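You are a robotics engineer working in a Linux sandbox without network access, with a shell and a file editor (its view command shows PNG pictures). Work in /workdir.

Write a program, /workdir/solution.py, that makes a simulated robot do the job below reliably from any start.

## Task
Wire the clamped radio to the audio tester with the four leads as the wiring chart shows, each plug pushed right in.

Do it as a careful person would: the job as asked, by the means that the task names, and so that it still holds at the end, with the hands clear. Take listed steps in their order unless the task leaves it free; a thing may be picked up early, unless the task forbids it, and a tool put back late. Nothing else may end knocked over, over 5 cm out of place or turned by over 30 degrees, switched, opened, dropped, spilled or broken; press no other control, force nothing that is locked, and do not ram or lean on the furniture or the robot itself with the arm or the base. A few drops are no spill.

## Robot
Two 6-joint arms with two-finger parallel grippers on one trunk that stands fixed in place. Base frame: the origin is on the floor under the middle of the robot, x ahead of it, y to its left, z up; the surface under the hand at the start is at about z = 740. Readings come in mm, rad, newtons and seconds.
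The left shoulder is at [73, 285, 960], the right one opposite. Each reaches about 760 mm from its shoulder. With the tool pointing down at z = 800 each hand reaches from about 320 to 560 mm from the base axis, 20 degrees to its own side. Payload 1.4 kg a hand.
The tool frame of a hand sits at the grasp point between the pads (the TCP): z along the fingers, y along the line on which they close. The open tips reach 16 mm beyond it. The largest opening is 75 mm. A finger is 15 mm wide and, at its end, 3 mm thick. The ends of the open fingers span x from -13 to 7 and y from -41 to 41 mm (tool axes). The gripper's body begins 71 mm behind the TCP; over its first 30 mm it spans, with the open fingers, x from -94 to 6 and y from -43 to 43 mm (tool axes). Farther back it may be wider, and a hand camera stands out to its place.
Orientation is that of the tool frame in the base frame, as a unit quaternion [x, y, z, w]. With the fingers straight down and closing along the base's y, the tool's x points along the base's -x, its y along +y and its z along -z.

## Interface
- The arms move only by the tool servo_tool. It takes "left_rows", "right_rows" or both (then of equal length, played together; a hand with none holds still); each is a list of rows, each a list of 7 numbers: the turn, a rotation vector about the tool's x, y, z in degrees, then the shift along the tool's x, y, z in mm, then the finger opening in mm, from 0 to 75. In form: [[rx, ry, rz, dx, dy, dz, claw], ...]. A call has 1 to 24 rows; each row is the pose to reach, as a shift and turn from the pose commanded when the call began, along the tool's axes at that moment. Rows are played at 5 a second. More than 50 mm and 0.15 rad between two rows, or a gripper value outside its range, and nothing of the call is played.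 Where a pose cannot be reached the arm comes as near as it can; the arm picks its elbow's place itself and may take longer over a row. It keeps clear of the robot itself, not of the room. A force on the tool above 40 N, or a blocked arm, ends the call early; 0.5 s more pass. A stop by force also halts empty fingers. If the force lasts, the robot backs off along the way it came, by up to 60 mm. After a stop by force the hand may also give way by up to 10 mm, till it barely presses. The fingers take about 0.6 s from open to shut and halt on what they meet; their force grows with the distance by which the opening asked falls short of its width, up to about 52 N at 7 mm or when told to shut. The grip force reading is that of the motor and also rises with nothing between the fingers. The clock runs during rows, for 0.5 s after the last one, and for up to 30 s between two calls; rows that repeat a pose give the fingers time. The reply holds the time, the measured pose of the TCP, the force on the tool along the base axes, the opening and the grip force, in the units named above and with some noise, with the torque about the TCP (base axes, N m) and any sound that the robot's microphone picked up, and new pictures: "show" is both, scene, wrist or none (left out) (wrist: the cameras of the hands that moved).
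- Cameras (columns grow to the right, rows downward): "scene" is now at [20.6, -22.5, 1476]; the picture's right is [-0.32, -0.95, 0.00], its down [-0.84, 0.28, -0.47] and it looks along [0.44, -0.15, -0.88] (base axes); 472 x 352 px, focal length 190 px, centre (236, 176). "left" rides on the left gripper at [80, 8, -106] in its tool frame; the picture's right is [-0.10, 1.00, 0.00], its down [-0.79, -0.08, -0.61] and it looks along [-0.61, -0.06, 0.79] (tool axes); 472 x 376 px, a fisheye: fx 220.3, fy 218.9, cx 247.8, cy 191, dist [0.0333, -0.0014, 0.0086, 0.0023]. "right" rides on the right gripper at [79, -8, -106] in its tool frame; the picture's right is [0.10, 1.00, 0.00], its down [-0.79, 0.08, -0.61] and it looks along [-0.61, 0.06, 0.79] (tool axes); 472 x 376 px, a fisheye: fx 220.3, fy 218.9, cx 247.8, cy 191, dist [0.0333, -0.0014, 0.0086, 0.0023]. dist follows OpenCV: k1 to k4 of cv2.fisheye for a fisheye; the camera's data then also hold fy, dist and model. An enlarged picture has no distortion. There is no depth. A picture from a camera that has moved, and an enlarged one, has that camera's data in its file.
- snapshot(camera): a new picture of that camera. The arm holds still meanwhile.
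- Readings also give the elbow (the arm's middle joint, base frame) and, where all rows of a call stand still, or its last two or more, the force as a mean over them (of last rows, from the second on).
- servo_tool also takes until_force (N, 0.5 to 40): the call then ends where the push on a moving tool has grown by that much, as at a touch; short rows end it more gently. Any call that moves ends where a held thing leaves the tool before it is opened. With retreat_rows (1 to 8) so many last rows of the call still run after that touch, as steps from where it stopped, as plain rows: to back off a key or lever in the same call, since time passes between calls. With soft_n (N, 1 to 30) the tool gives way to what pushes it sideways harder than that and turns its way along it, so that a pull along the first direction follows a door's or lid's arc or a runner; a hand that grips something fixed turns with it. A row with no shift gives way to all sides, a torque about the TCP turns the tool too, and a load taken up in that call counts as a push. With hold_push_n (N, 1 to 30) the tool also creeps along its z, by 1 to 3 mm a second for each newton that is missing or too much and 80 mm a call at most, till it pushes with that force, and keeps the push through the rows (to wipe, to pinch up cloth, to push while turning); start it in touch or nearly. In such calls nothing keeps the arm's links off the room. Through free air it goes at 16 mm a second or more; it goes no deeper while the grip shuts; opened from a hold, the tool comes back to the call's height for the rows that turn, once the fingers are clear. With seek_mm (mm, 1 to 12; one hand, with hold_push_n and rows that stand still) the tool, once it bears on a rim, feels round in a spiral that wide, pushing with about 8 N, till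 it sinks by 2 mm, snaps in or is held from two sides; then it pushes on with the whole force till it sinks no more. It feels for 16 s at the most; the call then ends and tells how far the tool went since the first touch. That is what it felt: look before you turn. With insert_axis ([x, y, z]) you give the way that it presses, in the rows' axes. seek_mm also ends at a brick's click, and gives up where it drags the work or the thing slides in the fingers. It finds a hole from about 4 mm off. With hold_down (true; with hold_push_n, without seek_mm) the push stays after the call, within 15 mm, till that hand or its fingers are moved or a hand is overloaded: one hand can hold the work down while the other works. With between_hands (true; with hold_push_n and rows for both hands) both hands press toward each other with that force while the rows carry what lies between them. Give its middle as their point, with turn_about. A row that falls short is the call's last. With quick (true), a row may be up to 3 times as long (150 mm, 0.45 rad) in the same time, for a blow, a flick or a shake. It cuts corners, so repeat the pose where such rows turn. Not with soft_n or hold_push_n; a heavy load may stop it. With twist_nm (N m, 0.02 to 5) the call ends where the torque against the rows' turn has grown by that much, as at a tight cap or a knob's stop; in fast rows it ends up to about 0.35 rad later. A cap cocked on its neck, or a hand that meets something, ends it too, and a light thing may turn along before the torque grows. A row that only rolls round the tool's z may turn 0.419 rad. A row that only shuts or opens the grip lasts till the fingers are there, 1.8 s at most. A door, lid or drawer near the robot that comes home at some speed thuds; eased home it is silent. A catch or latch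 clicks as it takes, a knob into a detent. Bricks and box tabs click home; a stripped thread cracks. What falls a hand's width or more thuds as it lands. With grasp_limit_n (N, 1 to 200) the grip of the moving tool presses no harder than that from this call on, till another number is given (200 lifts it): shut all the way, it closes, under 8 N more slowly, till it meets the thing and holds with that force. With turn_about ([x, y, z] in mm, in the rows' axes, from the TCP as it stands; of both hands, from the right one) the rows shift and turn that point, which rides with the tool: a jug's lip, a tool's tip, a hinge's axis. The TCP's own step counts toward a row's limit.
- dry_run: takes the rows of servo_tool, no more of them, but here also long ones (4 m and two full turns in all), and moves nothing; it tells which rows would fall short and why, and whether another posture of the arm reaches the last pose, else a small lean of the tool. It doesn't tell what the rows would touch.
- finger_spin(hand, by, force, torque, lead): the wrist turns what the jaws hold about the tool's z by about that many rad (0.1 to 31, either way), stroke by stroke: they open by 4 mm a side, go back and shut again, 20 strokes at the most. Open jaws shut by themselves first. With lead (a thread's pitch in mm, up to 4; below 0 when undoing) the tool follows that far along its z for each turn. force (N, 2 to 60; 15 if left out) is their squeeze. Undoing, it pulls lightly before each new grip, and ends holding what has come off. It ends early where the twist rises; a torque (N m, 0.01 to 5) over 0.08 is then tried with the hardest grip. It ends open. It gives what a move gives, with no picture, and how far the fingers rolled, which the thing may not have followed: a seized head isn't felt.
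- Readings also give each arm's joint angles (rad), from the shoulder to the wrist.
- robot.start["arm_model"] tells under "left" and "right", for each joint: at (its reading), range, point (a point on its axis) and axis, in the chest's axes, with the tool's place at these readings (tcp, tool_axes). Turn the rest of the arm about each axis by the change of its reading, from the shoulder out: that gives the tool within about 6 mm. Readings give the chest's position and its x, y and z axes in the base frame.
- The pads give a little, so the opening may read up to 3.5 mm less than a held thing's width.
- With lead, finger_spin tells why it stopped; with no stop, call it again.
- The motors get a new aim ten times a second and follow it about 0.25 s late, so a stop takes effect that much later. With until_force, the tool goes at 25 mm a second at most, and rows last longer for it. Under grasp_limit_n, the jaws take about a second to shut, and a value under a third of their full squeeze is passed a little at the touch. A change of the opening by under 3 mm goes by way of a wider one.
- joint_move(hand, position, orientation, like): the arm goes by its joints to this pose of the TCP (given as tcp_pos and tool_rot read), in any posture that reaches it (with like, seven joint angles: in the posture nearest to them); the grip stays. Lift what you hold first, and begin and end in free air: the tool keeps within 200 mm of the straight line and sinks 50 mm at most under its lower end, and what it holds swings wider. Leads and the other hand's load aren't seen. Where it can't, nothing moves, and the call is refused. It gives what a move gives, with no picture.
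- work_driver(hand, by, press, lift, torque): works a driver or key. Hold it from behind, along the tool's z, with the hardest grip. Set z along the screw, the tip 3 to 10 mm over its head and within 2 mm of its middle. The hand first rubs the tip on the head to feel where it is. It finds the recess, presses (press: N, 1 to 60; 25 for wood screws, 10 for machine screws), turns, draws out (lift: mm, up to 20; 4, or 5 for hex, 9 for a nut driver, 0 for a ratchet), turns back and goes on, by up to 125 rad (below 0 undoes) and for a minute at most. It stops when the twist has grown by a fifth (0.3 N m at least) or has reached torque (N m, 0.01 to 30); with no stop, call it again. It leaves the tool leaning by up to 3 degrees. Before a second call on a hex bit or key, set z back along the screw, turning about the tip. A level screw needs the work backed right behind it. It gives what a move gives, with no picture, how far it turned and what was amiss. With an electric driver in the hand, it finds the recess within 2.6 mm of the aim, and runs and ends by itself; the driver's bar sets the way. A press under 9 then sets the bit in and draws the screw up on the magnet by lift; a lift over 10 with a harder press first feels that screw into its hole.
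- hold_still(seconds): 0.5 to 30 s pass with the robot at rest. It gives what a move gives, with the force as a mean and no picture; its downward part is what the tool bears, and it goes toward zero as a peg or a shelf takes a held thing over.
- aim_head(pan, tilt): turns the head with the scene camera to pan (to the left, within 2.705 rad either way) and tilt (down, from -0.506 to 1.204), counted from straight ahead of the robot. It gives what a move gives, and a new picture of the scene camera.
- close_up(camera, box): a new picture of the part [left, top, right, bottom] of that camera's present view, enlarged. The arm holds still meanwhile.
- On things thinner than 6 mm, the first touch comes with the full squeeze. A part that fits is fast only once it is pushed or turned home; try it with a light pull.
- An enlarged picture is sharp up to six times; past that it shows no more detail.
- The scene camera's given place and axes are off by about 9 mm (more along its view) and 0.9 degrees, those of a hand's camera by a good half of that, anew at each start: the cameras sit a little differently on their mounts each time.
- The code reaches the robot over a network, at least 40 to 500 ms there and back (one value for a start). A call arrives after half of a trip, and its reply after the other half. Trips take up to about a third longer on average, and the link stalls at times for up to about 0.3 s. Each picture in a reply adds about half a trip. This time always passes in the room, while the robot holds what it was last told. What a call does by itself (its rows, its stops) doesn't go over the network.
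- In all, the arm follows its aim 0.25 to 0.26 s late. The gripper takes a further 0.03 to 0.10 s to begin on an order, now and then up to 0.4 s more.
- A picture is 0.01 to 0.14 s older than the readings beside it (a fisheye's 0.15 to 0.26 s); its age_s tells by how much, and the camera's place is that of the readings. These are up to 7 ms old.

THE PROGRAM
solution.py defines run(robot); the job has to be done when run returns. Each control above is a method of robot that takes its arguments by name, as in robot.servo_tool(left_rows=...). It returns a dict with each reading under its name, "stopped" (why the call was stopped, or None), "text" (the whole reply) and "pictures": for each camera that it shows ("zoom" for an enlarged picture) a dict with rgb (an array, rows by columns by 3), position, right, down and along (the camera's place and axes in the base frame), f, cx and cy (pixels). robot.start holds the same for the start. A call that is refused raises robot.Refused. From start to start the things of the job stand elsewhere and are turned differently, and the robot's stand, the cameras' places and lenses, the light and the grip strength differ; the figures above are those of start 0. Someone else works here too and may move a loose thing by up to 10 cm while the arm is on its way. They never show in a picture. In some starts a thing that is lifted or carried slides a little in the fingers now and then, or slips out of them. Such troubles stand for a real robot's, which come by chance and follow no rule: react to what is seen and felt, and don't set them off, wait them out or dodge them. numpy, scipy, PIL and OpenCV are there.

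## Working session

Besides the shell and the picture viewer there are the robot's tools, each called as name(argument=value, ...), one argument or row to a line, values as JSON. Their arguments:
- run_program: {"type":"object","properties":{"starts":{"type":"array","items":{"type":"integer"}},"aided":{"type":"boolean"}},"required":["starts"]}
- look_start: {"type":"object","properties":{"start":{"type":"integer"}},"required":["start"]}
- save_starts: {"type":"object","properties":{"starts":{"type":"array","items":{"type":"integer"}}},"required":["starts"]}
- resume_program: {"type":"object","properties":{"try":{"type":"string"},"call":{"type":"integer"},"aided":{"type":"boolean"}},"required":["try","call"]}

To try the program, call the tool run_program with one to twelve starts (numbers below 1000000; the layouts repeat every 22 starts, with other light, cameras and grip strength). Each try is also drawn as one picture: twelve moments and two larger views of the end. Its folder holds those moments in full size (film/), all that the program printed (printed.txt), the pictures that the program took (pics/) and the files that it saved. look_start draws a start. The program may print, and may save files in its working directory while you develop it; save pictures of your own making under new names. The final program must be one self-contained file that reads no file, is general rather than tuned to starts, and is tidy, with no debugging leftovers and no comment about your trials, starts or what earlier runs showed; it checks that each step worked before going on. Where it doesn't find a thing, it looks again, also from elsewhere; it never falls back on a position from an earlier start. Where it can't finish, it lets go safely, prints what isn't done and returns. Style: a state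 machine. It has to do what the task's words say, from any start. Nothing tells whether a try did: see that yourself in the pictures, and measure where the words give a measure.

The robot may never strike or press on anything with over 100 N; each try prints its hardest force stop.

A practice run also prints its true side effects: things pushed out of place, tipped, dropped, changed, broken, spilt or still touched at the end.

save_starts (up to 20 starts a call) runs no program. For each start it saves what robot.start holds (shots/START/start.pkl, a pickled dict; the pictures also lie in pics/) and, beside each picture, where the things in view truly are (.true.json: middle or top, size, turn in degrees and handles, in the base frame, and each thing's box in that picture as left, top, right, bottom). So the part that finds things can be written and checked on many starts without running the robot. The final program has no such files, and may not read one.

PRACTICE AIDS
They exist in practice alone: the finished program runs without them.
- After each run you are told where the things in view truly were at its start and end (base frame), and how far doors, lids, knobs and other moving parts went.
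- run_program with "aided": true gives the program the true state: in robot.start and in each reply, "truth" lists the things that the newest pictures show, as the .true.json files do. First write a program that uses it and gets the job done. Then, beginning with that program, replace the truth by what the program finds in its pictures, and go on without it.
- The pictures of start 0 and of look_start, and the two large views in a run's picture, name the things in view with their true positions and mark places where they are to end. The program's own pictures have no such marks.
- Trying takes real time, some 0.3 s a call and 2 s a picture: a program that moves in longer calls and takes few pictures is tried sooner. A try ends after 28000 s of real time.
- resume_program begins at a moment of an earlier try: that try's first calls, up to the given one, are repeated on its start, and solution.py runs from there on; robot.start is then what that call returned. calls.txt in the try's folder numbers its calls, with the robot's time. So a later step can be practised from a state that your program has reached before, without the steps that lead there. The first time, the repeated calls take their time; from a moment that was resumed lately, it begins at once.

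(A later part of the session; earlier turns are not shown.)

```bash
cd /workdir; cat dev/parts/30_scene.py dev/parts/40_plug.py
```

```text
# ---------------------------------------------------------------- the bench, seen from the head

class Bench:
    """The mat's outline, and a grid over it for pictures as from straight above."""
    CELL = 1.5

    def __init__(self, front, back, right, left):
        self.front, self.back, self.right, self.left = front, back, right, left
        self.xs = np.arange(min(back, front + 600), front - 40, -self.CELL)
        self.ys = np.arange(left + 40, right - 40, -self.CELL)

    def moved(self, offset):
        return Bench(self.front + offset[0], self.back + offset[0], self.right + offset[1], self.left + offset[1])

    def part(self, near, far, first, last):
        """The corners of a part of the mat: mm from its front edge, and shares of its width from the left."""
        return corners([self.front + near, self.front + far], np.interp([first, last], [0, 1], [self.left, self.right]), [BENCH_Z])

    def grid(self, z):
        x, y = np.meshgrid(self.xs, self.ys, indexing="ij")
        return np.dstack([x, y, np.full_like(x, z)])

    def cells(self, points):
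        points = np.asarray(points, float)
        return np.stack([self.ys[0] - points[..., 1], self.xs[0] - points[..., 0]], -1) / self.CELL

    def inside(self, points):
        """How far points lie within the mat's outline."""
        return -box_gap(np.asarray(points, float)[..., :2], (self.front, self.right), (self.back, self.left))


def find_bench(view):
    x, y = np.meshgrid(np.arange(100.0, 1100, 3), np.arange(-900.0, 700, 3), indexing="ij")
    points = np.dstack([x, y, np.full_like(x, BENCH_Z)])
    green = greenish(view.colours(points)) & view.sees(points)
    rows, columns = np.nonzero(green.sum(1) > 60)[0], np.nonzero(green.sum(0) > 40)[0]
    if len(rows) < 100 or len(columns) < 150:
        return None
    return Bench(x[rows[0], 0], x[rows[-1], 0], y[0, columns[0]], y[0, columns[-1]])


def find_units(view, bench):
    """Rough panel poses: the two notches that the units cut into the free mat, the left one first."""
    points = bench.grid(BENCH_Z)
    other = ~greenish(view.colours(points)) & (bench.inside(points) > 25) & view.sees(points)
    other = cv2.morphologyEx(other.astype(np.uint8), cv2.MORPH_OPEN, np.ones((41, 61), np.uint8))
    reach = np.where(other.any(0), (other[::-1] > 0).argmax(0), len(other))
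    count, labels = cv2.connectedComponents((reach < reach.min() + 25).astype(np.uint8)[None])
    spans = [np.nonzero(labels[0] == k)[0] for k in range(1, count)]
    return [pose([bench.xs[-1] + bench.CELL * np.median(reach[span]), bench.ys[span].mean(), SOCKET_Z])
            for span in spans if 150 < len(span) * bench.CELL < 260]


def face_grid(panel, cell, half_width, low, high):
    y, z = np.meshgrid(np.arange(half_width, -half_width - 1e-6, -cell), np.arange(high, low - 1e-6, -cell))
    return place(panel, np.dstack([0 * y, y, z]))


def find_holes(view, panel):
    """Pixels of four evenly spaced holes in a row near the supposed panel, from left to right, or None."""
    cell = 0.4
    points = face_grid(panel, cell, 135, -85, 85)
    dark = ink(view.colours(points), int(13 / cell))
    count, labels, boxes, _ = cv2.connectedComponentsWithStats((dark > 0.35).astype(np.uint8))
    spots = []
    for k in range(1, count):
        width, height, area = boxes[k, 2] * cell, boxes[k, 3] * cell, boxes[k, 4] * cell ** 2
        if 3 < width < 11 and 2.5 < height < 11 and 0.6 < width / height < 1.6 and area > 0.62 * width * height:
            spot = cv2.dilate((labels == k).astype(np.uint8), disc(2))
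            rim = cv2.dilate(spot, disc(4)) > spot
            if (dark[rim] > 0.3).mean() < 0.02:
                spots.append(np.average(points[spot > 0], 0, np.clip(dark[spot > 0] - 0.15, 0, 0.3)))
    spots = sorted(spots, key=lambda spot: -spot @ panel[:3, 1])[:24]
    rows = [np.array(row) for row in combinations(spots, 4)]
    rows = [row for row in rows if 33 < norm(row[3] - row[0]) / 3 < 54 and abs(row[3, 2] - row[0, 2]) < 30]
    uneven = [np.abs(np.diff(row, 2, axis=0)).max() for row in rows]
    return view.project(rows[int(np.argmin(uneven))]) if rows and min(uneven) < 4 else None


def top_view(views, bench):
    """The bench as from straight above, pieced together from several pictures."""
    points = bench.grid(PLUG_Z)
    rgb, best = np.zeros(points.shape, np.uint8), np.zeros(points.shape[:2])
    for view in views:
        pixels = view.project(points)
        worth = np.clip(np.minimum(pixels, view.size - 1 - pixels).min(-1), 0, 30) * view.focal[0]
        better = worth > best
        tile = view.colours(points)
        tile = np.clip(tile * np.array(MAT_RGB) / mat_colour(tile[worth > 0]), 0, 255)
        rgb[better], best[better] = tile[better], worth[better]
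    return rgb, best > 0


def plug_stencils(colour, yaw, cell):
    """Weights that favour a body with its cable behind it and none of its colour around it; and those surroundings."""
    reach = int(42 / cell)
    y, x = np.meshgrid(*[np.arange(reach, -reach - 1, -1) * cell] * 2)
    ahead, aside = x * np.cos(yaw) + y * np.sin(yaw), np.abs(y * np.cos(yaw) - x * np.sin(yaw))
    body = (np.abs(ahead) < 15) & (aside < 7)
    tail = (ahead < -17) & (ahead > -34) & (aside < 2.5)
    beside = (ahead < 26) & (ahead > -30) & (aside < 17) & ((aside > 11) | (ahead > 20) & (aside > 4)
                                                            | (ahead < -20) & (aside > 6.5))
    beyond = (ahead > 18) & (ahead < 38) & (aside < 3) & ((colour != "white") | (ahead > 30))
    parts = ((body, 0.85), (tail, 0.15), (beside, -0.6), (beyond, -0.1))
    return sum(part * weight / part.sum() for part, weight in parts), beside / beside.sum()


class Layout:
    """What lies where on the bench at one moment: each lead's pixels and its loose plugs."""

    def __init__(self, views, bench, solids):
        """`solids` are the corners of the things that stand on the bench and hide part of it."""
        self.bench = bench
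        self.rgb, seen = top_view(views, bench)
        hidden = np.zeros(seen.shape, np.uint8)
        for solid in solids:
            outline = bench.cells(views[0].on_level(views[0].project(solid), PLUG_Z))
            cv2.fillConvexPoly(hidden, cv2.convexHull(np.round(outline).astype(np.int32)), 1)
        self.seen = seen & (hidden == 0) & (bench.inside(bench.grid(PLUG_Z)) > -3)
        maps = colour_maps(self.rgb, np.array(MAT_RGB))
        self.maps = {colour: (maps[colour] * self.seen).astype(np.float32) for colour in COLOURS}
        self.bare = np.clip(maps["mat"] + maps["red"] + maps["yellow"], 0, 1).astype(np.float32)

    def plugs(self, colour):
        """Up to four likely plugs of one colour as (score, pose), the likeliest first."""
        yaws, scores = np.radians(np.arange(0, 360, 6)), []
        for yaw in yaws:
            own, around = plug_stencils(colour, yaw, self.bench.CELL)
            scores.append(cv2.filter2D(self.maps[colour], -1, own, borderType=cv2.BORDER_CONSTANT)
                          - 0.6 * ramp(cv2.filter2D(self.bare, -1, around), 0.65, 0.25))
        scores = np.array(scores)
        best, found = scores.max(0), []
        while len(found) < 4 and best.max() > 0.62:
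            row, column = np.unravel_index(best.argmax(), best.shape)
            found.append((float(best.max()), level_pose([self.bench.xs[row], self.bench.ys[column], PLUG_Z],
                                                        wrap(yaws[scores[:, row, column].argmax()]))))
            cv2.ellipse(best, (int(column), int(row)), (20, 9), -90 - np.degrees(heading(found[-1][1])), 0, 360, 0, -1)
        return found

    def room(self, colour):
        """For each cell, its distance from the other leads."""
        others = sum(self.maps[other] for other in COLOURS if other != colour) > 0.5
        others = cv2.morphologyEx(others.astype(np.uint8), cv2.MORPH_OPEN, np.ones((2, 2), np.uint8))
        return cv2.distanceTransform(1 - others, cv2.DIST_L2, 3) * self.bench.CELL

    def at(self, cells, points):
        return pick(cells, self.bench.cells(np.atleast_2d(points)))

    def strand(self, colour, start):
        """The points of a lead that hang together with the one nearest to `start`, and how far along it each lies."""
        lead = (self.maps[colour] > 0.4).astype(np.uint8)
        _, labels, boxes, _ = cv2.connectedComponentsWithStats(cv2.dilate(lead, disc(3)))
        bridged = ((boxes[labels, 2:4].max(-1) * self.bench.CELL > 60) & (labels > 0)).astype(np.uint8)
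        cells = np.argwhere(lead & bridged)
        points = self.bench.grid(PLUG_Z)[tuple(cells.T)]
        along, front = np.full(lead.shape, np.inf), np.zeros_like(lead)
        if len(cells):
            front[tuple(cells[norm(points[:, :2] - start[:2], axis=1).argmin()])] = 1
        for step in range(300):
            along[(front > 0) & np.isinf(along)] = 2 * step * self.bench.CELL
            front = cv2.dilate(front, disc(2)) & bridged
        along = along[tuple(cells.T)]
        return points[np.isfinite(along)], along[np.isfinite(along)]
# ---------------------------------------------------------------- fingers and plugs, seen from a hand

def finger_bodies(tool, gap):
    """Both fingers as convex pieces."""
    return [place(tool, (piece + [0, gap / 2, 0]) * [1, side, 1])
            for side in (1, -1) for piece in (FINGER[:8], FINGER[4:])]


def camera_offset(view, tool, gap):
    """How far the hand's camera truly lies from its given place (tool axes), judged by the fingertips, or None."""
    maps = colour_maps(view.image, view.mat)
    dark = (view.image.max(2) < 0.75 * view.mat[1]) & (maps["mat"] < 0.5)
    labels = cv2.connectedComponents(cv2.morphologyEx(dark.astype(np.uint8), cv2.MORPH_OPEN, disc(2)))[1]
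    rows, sums = [], []
    for side in (1, -1):
        tip = (FINGER_TIP + [0, gap / 2, 0]) * [1, side, 1]
        end, root = view.project(place(tool, [tip, tip + [0, 2 * side, -18]]))
        near = np.zeros(labels.shape, np.uint8)
        cv2.circle(near, tuple(int(v) for v in root), int(1.2 * norm(end - root)), 1, -1)
        finger = np.argwhere(labels == np.bincount(labels[(near > 0) & (labels > 0)], minlength=1).argmax())[:, ::-1]
        finger = finger[norm(finger - end, axis=1) < 1.5 * norm(end - root)]
        if len(finger) < 100:
            return None
        forward = finger @ unit(end - root)
        ray = view.ray(finger[forward > forward.max() - 3].mean(0)) @ tool[:3, :3]
        rows.append(np.eye(3) - np.outer(ray, ray))
        sums.append(rows[-1] @ (tip - place(inv(tool), view.origin)))
    offset = np.linalg.lstsq(np.vstack(rows), np.concatenate(sums), rcond=None)[0]
    return offset if norm(offset) < 16 and norm(np.vstack(rows) @ offset - np.concatenate(sums)) < 1.5 else None


def plug_outline(T, eye, inset=0.0):
    """Points on the body's outline as seen from `eye`, and the outward directions there, in the plug's frame."""
    eye = place(inv(T), eye)
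    plane = np.linalg.svd(eye[None])[2][1:].T * norm(eye)
    core = corners(*zip(PLUG_ROUNDING - PLUG_HALF, PLUG_HALF - PLUG_ROUNDING))
    hull = core[cv2.convexHull((unit(core - eye) @ plane).astype(np.float32), returnPoints=False)[:, 0]]
    points, outward = [], []
    for a, b in zip(hull, np.roll(hull, -1, 0)):
        normal = unit(np.cross(b - a, a - eye))
        normal *= np.sign(normal @ a)
        count = int(norm((unit(b - eye) - unit(a - eye)) @ plane)) + 1
        points.extend(np.linspace(a, b, count) + normal * (PLUG_ROUNDING - inset))
        outward.extend([normal] * count)
    points, outward = np.array(points), np.array(outward)
    cable = unit(np.linspace([-18, 0, 0], [-45, 0, -4], 12) - eye) @ plane
    free = norm((unit(points - eye) @ plane)[:, None] - cable, axis=2).min(1) > 3.0
    return points[free], outward[free]


class PlugFinder:
    """Finds a plug of one colour in a picture by the colour and the outline of its body."""

    def __init__(self, view, colour):
        self.view, self.inset = view, GLINT[colour]
        self.fill = colour_maps(view.image, view.mat, 0.45)[colour].astype(np.float32)
        r, g, b = np.moveaxis(np.log(view.image + 8), -1, 0)
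        grey = np.minimum(r + b - 2 * g, 0)
        self.inner = {"red": r - g, "yellow": (r + g) / 2 - b, "white": grey + np.minimum(r, b),
                      "black": grey - np.maximum(r, g)}[colour]
        self.spill = self.fill * np.float32(0.6 if colour in ("red", "yellow") else 0)

    def scores(self, T, shifts, margin):
        """How well the plug fits at the pose T moved by each of these shifts, from 0 to 1."""
        points, outward = (part[::2] for part in plug_outline(T, self.view.origin, self.inset))
        inside, outside, middle = (self.view.project(place(T, ring) + (shifts @ T[:3, :3].T)[:, None])
                                   for ring in (points - margin * outward, points + margin * outward, points[::2] / 2))
        edge = ramp(pick(self.inner, inside) - pick(self.inner, outside), 0.03, 0.3)
        edge *= pick(self.fill, inside) * (1 - pick(self.spill, outside))
        return (0.7 * edge.mean(1) + 0.3 * pick(self.fill, middle).mean(1)) * self.view.sees(place(T, shifts), 10)

    def search(self, guess, shifts, turns):
        """The best fitting pose among these shifts and turns of a guess."""
        found = []
        for vector in turns:
            T = guess @ pose(rotation=turn(vector))
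            local = shifts @ turn(vector)
            scores = self.scores(T, local, 1.5) - 0.001 * norm(shifts, axis=1) - 0.1 * norm(vector)
            found.append((scores.max(), T @ pose(local[scores.argmax()])))
        return max(found, key=lambda item: item[0])[1]

    def fit(self, T, prior, spread):
        """The pose refined on the outline, and how well it fits, from 0 to 1."""
        for reach in (2.5, 1.8, 1.2, 0.8):
            points, outward = plug_outline(T, self.view.origin, self.inset)
            misfit, _ = outline_misfit(self.view, T, points, outward, reach, inner=self.inner)
            T = settle(T, [(misfit, 0.2 + 0.25 * reach)], prior, spread)
        share = (np.abs(misfit(T)) < 0.5).sum() / len(points)
        self.quality = share, self.scores(T, np.zeros((1, 3)), 1.2)[0]
        return T, (share + self.scores(T, np.zeros((1, 3)), 1.2)[0]) / 2

    def has_cable(self, T):
        """Whether the cable leaves the end that the pose takes for the rear."""
        strips = (place(T, corners(way * np.arange(22, 32, 2), range(-4, 5), [0])).reshape(5, 9, 3) for way in (-1, 1))
        rear, front = (pick(self.fill, self.view.project(strip)).max(1).mean() for strip in strips)
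        return rear > 0.5 or rear > front

    def on_bench(self, guess, radius):
        """A lying plug within `radius` of a guess: its pose, or None."""
        steps, sure = np.arange(-radius, radius + 1, 2.0), radius < 20
        T = self.search(guess, corners(steps, steps, [0]), corners([0], [0], np.radians(np.arange(-24, 25, 8))))
        T, fitness = self.fit(T, guess if sure else T, [4, 6, 4, 0.04, 0.03, 0.1] if sure else [10, 10, 8, 0.06, 0.06, 0.2])
        return T if fitness > (0.6 if sure else 0.52) else None

    def in_hand(self, guess):
        """A plug between the fingers, or None. It keeps the pitch that it was gripped at unless it has clearly turned."""
        shifts = corners(np.arange(-10, 11.0), [0], np.arange(-7, 8.0))
        T, fitness = self.fit(self.search(guess, shifts, np.zeros((1, 3))), guess, [3, 0.7, 5, 0.015, 0.003, 0.015])
        turned = self.search(guess, shifts, corners([0], np.radians(np.arange(-24, 25, 6)), [0]))
        turned, its_fitness = self.fit(turned, guess, [3, 0.7, 5, 0.015, 0.2, 0.015])
        self.both = fitness, its_fitness, np.degrees(turn_of(guess[:3, :3].T @ turned[:3, :3])[1])
        if apart(T, turned)[1] > 0.09 and its_fitness > fitness + 0.04:
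            T, fitness = turned, its_fitness
        return T if fitness > 0.45 else None
```

```bash
cd /workdir; cat dev/parts/50_arm.py dev/parts/60_plan.py
```

```text
# ---------------------------------------------------------------- arms

class Interrupted(Exception):
    """A move ended early, or has no way."""


class Arm:
    """One arm. Its joints are soft, so the pose that it aims at and the pose that it reads are kept apart."""
    JOINTS = [0, 1, 3, 4, 5, 6]
    STIFFNESS = np.array([80e3, 80e3, 80e3, 10e3, 10e3, 10e3])          # N mm per rad
    FRICTION = np.array([3.5, 10, 5, 6.5, 4.5, 5]) / 1000               # by so much a joint trails its aim
    WORKING = np.array([0.3, 0.5, 1.5, 1.0, 1.57, 0.0])
    FOLDED = np.array([-0.5, -0.5, 2.2, 1.2, 1.57, 0.0])

    def __init__(self, robot, side):
        self.robot, self.side = robot, side
        model, chest = robot.start["arm_model"][side], np.array(robot.start["chest position"])
        self.zero, self.limits = np.array(model["at"])[self.JOINTS], np.array(model["range"])[self.JOINTS]
        self.pivots, self.axes = np.array(model["point"])[self.JOINTS] + chest, unit(model["axis"])[self.JOINTS]
        self.zero_pose = pose(model["tcp"] + chest, Rotation.from_matrix(np.array(model["tool_axes"]).T).as_matrix())
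        self._read(robot.start)
        self.aim, self.opening = self.tool, float(np.clip(self.gap, 0, 75))
        self.lens, self.lens_tool = View(robot.start["pictures"][side]), self.tool
        self.camera_offset = None
        self.rest = self.FOLDED.copy()
        self.lag, self.unsure = np.zeros(6), True
        self.heard = Counter()

    def _read(self, reply):
        side = self.side
        self.tool = pose(reply[f"{side}_tcp_pos"], Rotation.from_quat(reply[f"{side}_tool_rot"]).as_matrix())
        self.joints = np.array(reply[f"{side}_joint angles"])[self.JOINTS]
        self.gap = reply[f"{side}_finger_gap"]

    def _call(self, control, **arguments):
        reply = control(**arguments)
        self.heard.update(re.findall(r"\w+", str(reply.get("heard"))))
        return reply

    def forward(self, joints):
        """The tool's pose at these joint angles, and its Jacobian."""
        T, pivots, axes = np.eye(4), [], []
        for pivot, axis, angle in zip(self.pivots, self.axes, joints - self.zero):
            pivots.append(place(T, pivot))
            axes.append(T[:3, :3] @ axis)
            rotation = turn(axis * angle)
            T = T @ pose(pivot - rotation @ pivot, rotation)
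        T = T @ self.zero_pose
        return T, np.vstack([np.cross(axes, T[:3, 3] - np.array(pivots)).T, np.transpose(axes)])

    def solve(self, T, margin=0.0):
        """Joint angles that reach T and keep `margin` from their limits and from a straight elbow, or None."""
        low, high = self.limits[:, 0] + margin, self.limits[:, 1] - margin
        low[2] = 0.3 + 3 * margin
        joints, weights = self.WORKING, np.array([1, 1, 1, 200, 200, 200])
        for _ in range(30):
            there, jacobian = self.forward(joints)
            error = weights * np.r_[T[:3, 3] - there[:3, 3], turn_of(T[:3, :3] @ there[:3, :3].T)]
            if norm(error) < 0.05:
                return joints
            jacobian = jacobian * weights[:, None]
            step = np.linalg.solve(jacobian.T @ jacobian + 4 * np.eye(6), jacobian.T @ error)
            joints = np.clip(joints + step * min(1, 0.5 / np.abs(step).max()), low, high)
        return None

    def reaches(self, *poses):
        return all(self.solve(T, 0.1) is not None for T in poses)

    def points(self, gap):
        """Points that fill the fingers, the gripper's body, the camera and the wrist, in the tool frame."""
        fingers = [lattice([np.interp(z, [-55, 16], [-70, -3]), 0, z], [7, np.interp(z, [-55, -5, 16], [25, 7, 3]), z])
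                   for z in np.linspace(-66, 16, 9)]
        finger = np.vstack(fingers) + [0, gap / 2, 0]
        camera = place(inv(self.lens_tool), self.lens.origin) + [5, 0, -6]
        return np.vstack([finger, finger * [1, -1, 1], lattice([-94, -43, -101], [6, 43, -71]),
                          lattice(camera - 22, camera + 22), lattice([-85, -48, -240], [5, 48, -101], 30)])

    def play(self, poses, opening=None, **options):
        """Aims at these poses in turn. Raises Interrupted at a stop that was not asked for."""
        self.opening = self.opening if opening is None else float(opening)
        for first in range(0, len(poses), 24):
            part = poses[first:first + 24]
            steps = [inv(self.aim) @ T for T in part]
            rows = [np.r_[np.degrees(turn_of(D[:3, :3])), D[:3, 3], self.opening].tolist() for D in steps]
            reply = self._call(self.robot.servo_tool, **{f"{self.side}_rows": rows}, **options)
            self._read(reply)
            self.aim = self.tool if reply["stopped"] else part[-1]
            self.unsure |= bool(reply["stopped"])
            if reply["stopped"] and "until_force" not in options:
                raise Interrupted(reply["stopped"])

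    def turns(self, A, B):
        """How far the joints turn to take the tool from A to B, both near where it is."""
        weights = np.array([1, 1, 1, 200, 200, 200])
        way = np.r_[B[:3, 3] - A[:3, 3], turn_of(B[:3, :3] @ A[:3, :3].T)]
        return np.linalg.lstsq(self.forward(self.joints)[1] * weights[:, None], way * weights, rcond=0.01)[0]

    def turned(self, T, turns):
        """T carried along with the tool when the joints turn so far."""
        return self.forward(self.joints + turns)[0] @ inv(self.forward(self.joints)[0]) @ T

    def glide(self, poses, opening=None, **options):
        """Plays poses that end in free air. Where the tool comes to rest tells anew where the robot truly aims."""
        way = [self.aim] + poses
        self.play(poses, opening, **options)
        for A, B in list(zip(way, way[1:]))[-4:]:
            self.lag = np.clip(self.lag + self.turns(A, B), -self.FRICTION, self.FRICTION)
        surprise = self.lag - self.turns(self.tool, self.aim)
        if not self.unsure and apart(way[0], way[-1])[0] < 55:
            surprise = 0.5 * np.clip(surprise, -0.012, 0.012)
        self.aim, self.unsure = self.turned(self.aim, surprise), False

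    def go(self, *poses, opening=None, stride=30.0, **options):
        self.glide(through(self.aim, *poses, stride=stride), opening, **options)

    def grip(self, opening, **options):
        self.play([self.aim] * 2, opening, **options)

    def swing(self, joints, opening=None):
        """Goes to these joint angles by turning the joints evenly."""
        start = self.solve(self.aim)
        way = [self.forward(q)[0] for q in np.linspace(self.joints if start is None else start, joints, 200)]
        stops = [self.aim]
        for T, following in zip(way, way[1:]):
            if (np.array(apart(stops[-1], following)) > (40, 0.12)).any():
                stops.append(T)
        self.glide(through(*stops, way[-1], stride=49), opening)

    def travel(self, T, opening=None):
        """Goes to T in a straight line if the arm can follow one, else by its joints."""
        if all(self.solve(X) is not None for X in straight(self.aim, T)):
            self.go(T, opening=opening)
        else:
            self.swing(self.angles(T), opening)

    def angles(self, T):
        joints = self.solve(T)
        if joints is None:
            raise Interrupted("out of reach")
        return joints

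    def leading(self, T):
        """The aim that brings the tool to T although its joints stick."""
        return self.turned(T, self.FRICTION * np.clip(self.turns(self.tool, T) / 0.004, -1, 1))

    def pressing(self, T, point, force):
        """The aim that bends the joints just so that the tool, held at T, bears on `point` with this force."""
        joints = self.angles(T)
        torques = self.forward(joints)[1].T @ np.r_[force, np.cross(point - T[:3, 3], force)]
        return self.forward(np.clip(joints + torques / self.STIFFNESS, *self.limits.T))[0]

    def look(self, points):
        """An enlarged picture of these points from the hand's camera."""
        offset = np.zeros(3) if self.camera_offset is None else self.camera_offset
        box = self.lens.frame(place(self.lens_tool, place(inv(self.tool), points) - offset))
        picture = self._call(self.robot.close_up, camera=self.side, box=box)["pictures"]["zoom"]
        self.tool = shifted(self.tool, picture["position"] - place(self.tool @ inv(self.lens_tool), self.lens.origin))
        return View(picture, self.tool[:3, :3] @ offset, self.lens.mat)

    def fingers(self):
        return finger_bodies(self.tool, self.gap)


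def leaning(lean):
    """The tool's axes in a plug's frame: fingers down, and tipped toward the pin by `lean`."""
    return turn([0, -lean, 0]) @ np.diag([-1.0, 1.0, -1.0])


@dataclass(frozen=True)
class Hold:
    """A way to grip a plug; with `backward` the hand is turned round, which serves only for moving the plug."""
    lean: float
    roll: float = 0.0
    backward: bool = False

    @property
    def cost(self):
        return (abs(self.lean - 0.58) + abs(self.roll)) / 0.44 + self.backward

    @property
    def pushes(self):
        return self.lean > LEAST_LEAN and not self.backward

    @property
    def upright(self):
        return replace(self, roll=0.0)

    @property
    def pose(self):
        """The tool's pose in the plug's frame: above cables on the mat, and short of the plug's front."""
        axes = leaning(self.lean)
        heel, toe = axes @ FINGER[0], axes @ FINGER[1]
        ahead = min(4.0, 8.5 - 24.5 * np.tan(0.75 - self.lean)) if self.pushes else 4.0
        return (pose(rotation=turn([self.roll, 0, 0]) @ turn([0, 0, np.pi * self.backward]))
                @ pose([ahead - toe[0], 0, 4.3 - PLUG_HALF[2] - heel[2]], axes))
# ---------------------------------------------------------------- what to do next

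@dataclass
class Step:
    """Work on one end of a lead: the end that belongs in `unit`."""
    cost: float
    colour: str
    unit: str
    arm: Arm


@dataclass
class Job(Step):
    """Take the plug that lies at `plug` to its socket, or else lay it down at the handier `spot`."""
    plug: np.ndarray
    hold: Hold
    spot: np.ndarray = None


@dataclass
class Tug(Step):
    """Pinch the cable with the tool at `pinch` and shift it by `pull`, to bring its plug within reach."""
    pinch: np.ndarray
    pull: np.ndarray


class Workplace:
    """The bench, the units and the plugs that sit in them."""

    def __init__(self, bench, panels):
        self.bench, self.panels = bench, panels
        self.sockets = {}
        self.seated = set()
        self.failures = Counter()           # by end, a pair of colour and unit
        self.fumbles = Counter()            # failed grasps in a row, by end
        self.phantoms = []                  # what looked like a plug from the head but not from close by

    @property
    def face_x(self):
        return min(panel.pose[0, 3] for panel in self.panels.values())

    def in_socket(self, colour, name, short=0.0):
        """A plug's pose in its panel's frame when it is `short` of being right in."""
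        return pose(SOCKETS[self.sockets[name][colour]] - [PLUG_HALF[0] + short, 0, 0])

    def socket(self, colour, name, short=0.0):
        return self.panels[name].pose @ self.in_socket(colour, name, short)

    def solids(self):
        """What stands on the bench, as boxes (pose, low corner, high corner); the last one holds the chart."""
        return ([(panel.pose, *HOUSING[name]) for name, panel in self.panels.items()]
                + [(self.socket(*end), (-28, -8, -8), (15, 8, 8)) for end in sorted(self.seated)]
                + [(self.panels["radio"].pose, (180, -520, -46), (420, 95, 320))])

    def gaps(self, points):
        """How far points keep from the solids, from what stands beside the bench and from the robot's stand."""
        gaps = [box_gap(place(inv(T), points), low, high) for T, low, high in self.solids()]
        return np.min([*gaps, points[:, 1] - self.bench.right + 30, self.bench.left + 40 - points[:, 1],
                       box_gap(points, (-500, -500, 0), (170, 500, 895))], 0)

    def clearance(self, arm, tool, opening=OPEN):
        """How far the hand keeps from all these, even if it is tilted by some degrees more than it reads."""
        points = arm.points(opening)
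        return (self.gaps(place(tool, points)) - 0.08 * norm(points, axis=1)).min()

    def anchor(self, colour):
        """Where the cable leaves the lead's seated plug, or None."""
        return next((self.socket(*end, 25)[:3, 3] for end in self.seated if end[0] == colour), None)


class Planner:
    """Chooses the next step from one layout."""
    HOLDS = sorted((Hold(*np.radians([lean, roll]), backward) for roll in range(-21, 22, 7) for lean, backward in
                    [*product((0, 10), (False, True)), *product(range(20, 46, 5), [False])]), key=lambda hold: hold.cost)

    def __init__(self, work, layout, arms):
        self.work, self.layout, self.arms = work, layout, arms
        self.loose = {colour: [(score, T) for score, T in layout.plugs(colour) if not any(
            kind == colour and norm(T[:3, 3] - spot) < 12 for kind, spot in work.phantoms)] for colour in COLOURS}

    def open_ends(self):
        """For each end that is not in its socket: its colour, its unit and where its plug lies, or None."""
        middle = np.mean([panel.pose[1, 3] for panel in self.work.panels.values()])
        for colour in COLOURS:
            names = [name for name in UNITS if (colour, name) not in self.work.seated]
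            plugs = sorted((T for _, T in self.loose[colour][:len(names)]), key=lambda T: -T[1, 3])
            if len(plugs) == 1 and plugs[0][1, 3] < middle:
                names.reverse()
            yield from ((colour, name, plug) for name, plug in zip(names, plugs + [None, None]))

    def choose(self):
        """The cheapest step that brings an open end nearer to its socket, or None."""
        best = None
        for urgency, colour, name, plug in sorted(((self.urgency(*end), *end) for end in self.open_ends()), key=lambda e: e[0]):
            if best is not None and best.cost <= urgency:
                break
            step = self.job(colour, name, plug, self.arms) if plug is not None and self.work.fumbles[colour, name] < 2 else None
            step = step or self.tug(colour, name, plug)
            if step is not None:
                step.cost += urgency
                best = step if best is None or step.cost < best.cost else best
        return best

    def urgency(self, colour, name, plug):
        """Least for plugs that later ones would shut in and for a lead that is half done; the long black one comes last."""
        cost = 0.8 * self.work.failures[colour, name]
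        if colour == "black":
            return cost + 20 + 6 * (name == "radio")
        if plug is not None and plug[0, 3] < self.work.face_x:
            ys = [panel.pose[1, 3] for panel in self.work.panels.values()]
            away = box_gap(plug[:2, 3], (self.work.face_x, min(ys) - 80), (np.inf, max(ys) + 80))
            cost -= 4 * ramp(away, 220, 60) + 8 * ramp(away, 100, 40)
        return cost + 16 - 4 * (self.work.anchor(colour) is not None)

    def holds(self, arm, plug, among):
        """Those of the holds with which an arm can grip a lying plug, with their costs."""
        for hold in among:
            tool = plug @ hold.pose
            clearance = min(self.work.clearance(arm, tool), 12)
            if clearance > 0 and arm.reaches(tool, shifted(tool, [0, 0, HOVER + 20])):
                yield hold.cost + (12 - clearance) / 6, hold

    def pushing_holds(self, arm, colour, name):
        """The holds with which an arm can push a plug into its socket."""
        able = {hold for hold in self.HOLDS if hold.pushes and not hold.roll and arm.reaches(
            *(self.work.socket(colour, name, short) @ hold.pose for short in (-8, 90)))}
        return [hold for hold in self.HOLDS if hold.upright in able]

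    def job(self, colour, name, plug, arms):
        """The plainest way to take a lying plug to its socket, or else to a handier place; or None."""
        room = self.layout.room(colour)
        covered = 1.5 * ramp(self.layout.at(room, place(plug, corners([-12, -4, 4, 12], [0], [0]))).min(), 9, 4)
        pushing = {arm: self.pushing_holds(arm, colour, name) for arm in self.arms}
        options = []
        for arm in arms:
            stretch = ramp(norm((self.work.socket(colour, name)[:3, 3] - arm.pivots[0])[:2]), 450, 620)
            options += [(cost + stretch, True, arm, hold) for cost, hold in islice(self.holds(arm, plug, pushing[arm]), 8)]
        if min((option[0] for option in options), default=np.inf) > 3:
            options += [(cost + 2.5, False, arm, hold) for arm in arms for cost, hold in islice(self.holds(arm, plug, self.HOLDS), 10)]
        tried = set()
        for cost, direct, arm, hold in sorted(options, key=lambda option: option[0]):
            if (direct, arm, hold.upright) not in tried:
                tried.add((direct, arm, hold.upright))
                spot = None if direct else self.relay_spot(colour, name, plug, arm, hold.upright, pushing)
                if direct or spot is not None:
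                    return Job(0.5 * cost + covered, colour, name, arm, plug, hold, spot)
        return None

    def unhandiness(self, T, room):
        """How badly a plug would lie at T for picking it up."""
        return (2 * ramp(self.layout.at(room, place(T, corners([-20, 0, 20], [0], [0]))).min(), 40, 8)
                + 3 * ramp(self.work.gaps(T[None, :3, 3])[0], 75, 20) + 3 * ramp(T[0, 3], 520, 700)
                + 3 * ramp(self.work.bench.inside(T[:3, 3]), 85, 10) + 3 * ramp(abs(heading(T)), 1.6, 2.3))

    def relay_spot(self, colour, name, plug, giver, hold, pushing):
        """A free place on the mat where an arm can lay a plug down for one of the pushing holds, or None."""
        bench, room, socket = self.work.bench, self.layout.room(None), self.work.socket(colour, name)[:3, 3]
        takers, anchor = [arm for arm in self.arms if pushing[arm]], self.work.anchor(colour)
        points = corners(np.arange(bench.front + 55, self.work.face_x - 50, 22), np.arange(bench.right + 60, bench.left - 60, 25), [PLUG_Z])
        if anchor is not None:
            points = points[norm(points - anchor, axis=1) < max(norm(plug[:3, 3] - anchor), norm(socket - anchor) + 20)]
        spots = [level_pose(point, yaw) for point in points for yaw in (0, 0.6, -0.6, 1.3, -1.3)
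                 if norm((point - giver.pivots[0])[:2]) < 600 and any(norm((point - arm.pivots[0])[:2]) < 590 for arm in takers)]
        costs = [self.unhandiness(T, room) + 0.3 * abs(heading(T)) + norm(T[:3, 3] - socket) / 800 for T in spots]
        best, least = None, np.inf
        for k in np.argsort(costs)[:300]:
            tool = spots[k] @ hold.pose
            if costs[k] < least and self.work.clearance(giver, tool) > 8 and giver.reaches(tool):
                for arm in takers:
                    beyond = shifted(spots[k], 15 * unit((tool[:3, 3] - arm.pivots[0]) * [1, 1, 0]))
                    for cost, _ in islice(self.holds(arm, beyond, pushing[arm][:12]), 1):
                        best, least = (spots[k], costs[k] + cost) if costs[k] + cost < least else (best, least)
        return best

    def tug(self, colour, name, plug):
        """A pull at the cable of a plug that cannot be gripped where it lies, or that is out of sight."""
        anchor = self.work.anchor(colour)
        if plug is None:
            known = [anchor] if anchor is not None else [T[:3, 3] for _, T in self.loose[colour]]
            points, along = self.layout.strand(colour, known[0] if known else self.work.socket(colour, "radio", 150)[:3, 3])
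            if not len(points):
                return None
            end = points[along.argmax()]
        else:
            end = place(plug, [-10, 0, 0])
        points, along = self.layout.strand(colour, end)
        if not len(points):
            return None
        room = self.layout.room(colour)
        costs = np.abs(along - 75) / 150 + 2 * ramp(self.layout.at(room, points), 32, 10) + 9 * (along < 40) + 9 * (along > 330)
        if anchor is not None:
            costs += 9 * (norm(points - anchor, axis=1) < 85)
        tried = []
        for k in np.argsort(costs):
            if costs[k] > 8 or any(norm(points[k] - point) < 15 for point in tried):
                continue
            tried.append(points[k])
            tether = np.inf if anchor is None else max(norm(points[k] - anchor), 0.8 * (along.max() - along[k]))
            for arm, lean, turned in product(self.arms, (0.0, 0.25), (0, np.pi)):
                pinch = cable_pose(points, points[k]) @ pose([0, 0, 8.5], turn([0, 0, turned]) @ leaning(lean))
                if self.work.clearance(arm, pinch, PINCH_OPEN) > 6 and arm.reaches(pinch, shifted(pinch, [0, 0, 90])):
                    pull = self.pull(arm, pinch, end, room, pinch[:3, 3] if anchor is None else anchor, tether)
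                    if pull is not None:
                        return Tug(2.0, colour, name, arm, pinch, pull)
        return None

    def pull(self, arm, pinch, end, room, anchor, tether):
        """The shift of the pinched cable after which its trailing end lies best, within `tether` of the anchor."""
        options = []
        for angle, length in product(np.radians(np.arange(0, 360, 20)), (70, 110, 150, 200)):
            pull, hand, tail = length * np.array([np.cos(angle), np.sin(angle), 0]), pinch[:3, 3] * [1, 1, 0], end * [1, 1, 0]
            slack = norm(tail - hand)
            for _ in range(10):
                hand = hand + pull / 10
                tail = hand + unit(tail - hand) * min(slack, norm(tail - hand))
            rest = level_pose(tail + [0, 0, PLUG_Z], np.arctan2(*(tail - hand)[1::-1]))
            if norm(tail[:2] - end[:2]) > 40 and self.work.bench.inside(hand) > 30 and norm((hand - anchor)[:2]) < tether:
                options.append((self.unhandiness(rest, room) + length / 300, tuple(pull)))
        for _, pull in sorted(options)[:20]:
            stops = [shifted(pinch, np.array(pull) * share) for share in (0.5, 1)]
            if arm.reaches(*stops) and all(self.work.clearance(arm, T, PINCH_OPEN) > 6 for T in stops):
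                return np.array(pull)
        return None


def cable_pose(points, near):
    """A level pose on the cable that these points cover, next to `near` and with x along the cable."""
    points = points[norm(points - points[norm(points - near, axis=1).argmin()], axis=1) < 14]
    way = np.linalg.svd(points - points.mean(0), full_matrices=False)[2][0]
    return level_pose([*points.mean(0)[:2], PLUG_Z], np.arctan2(way[1], way[0]))
```

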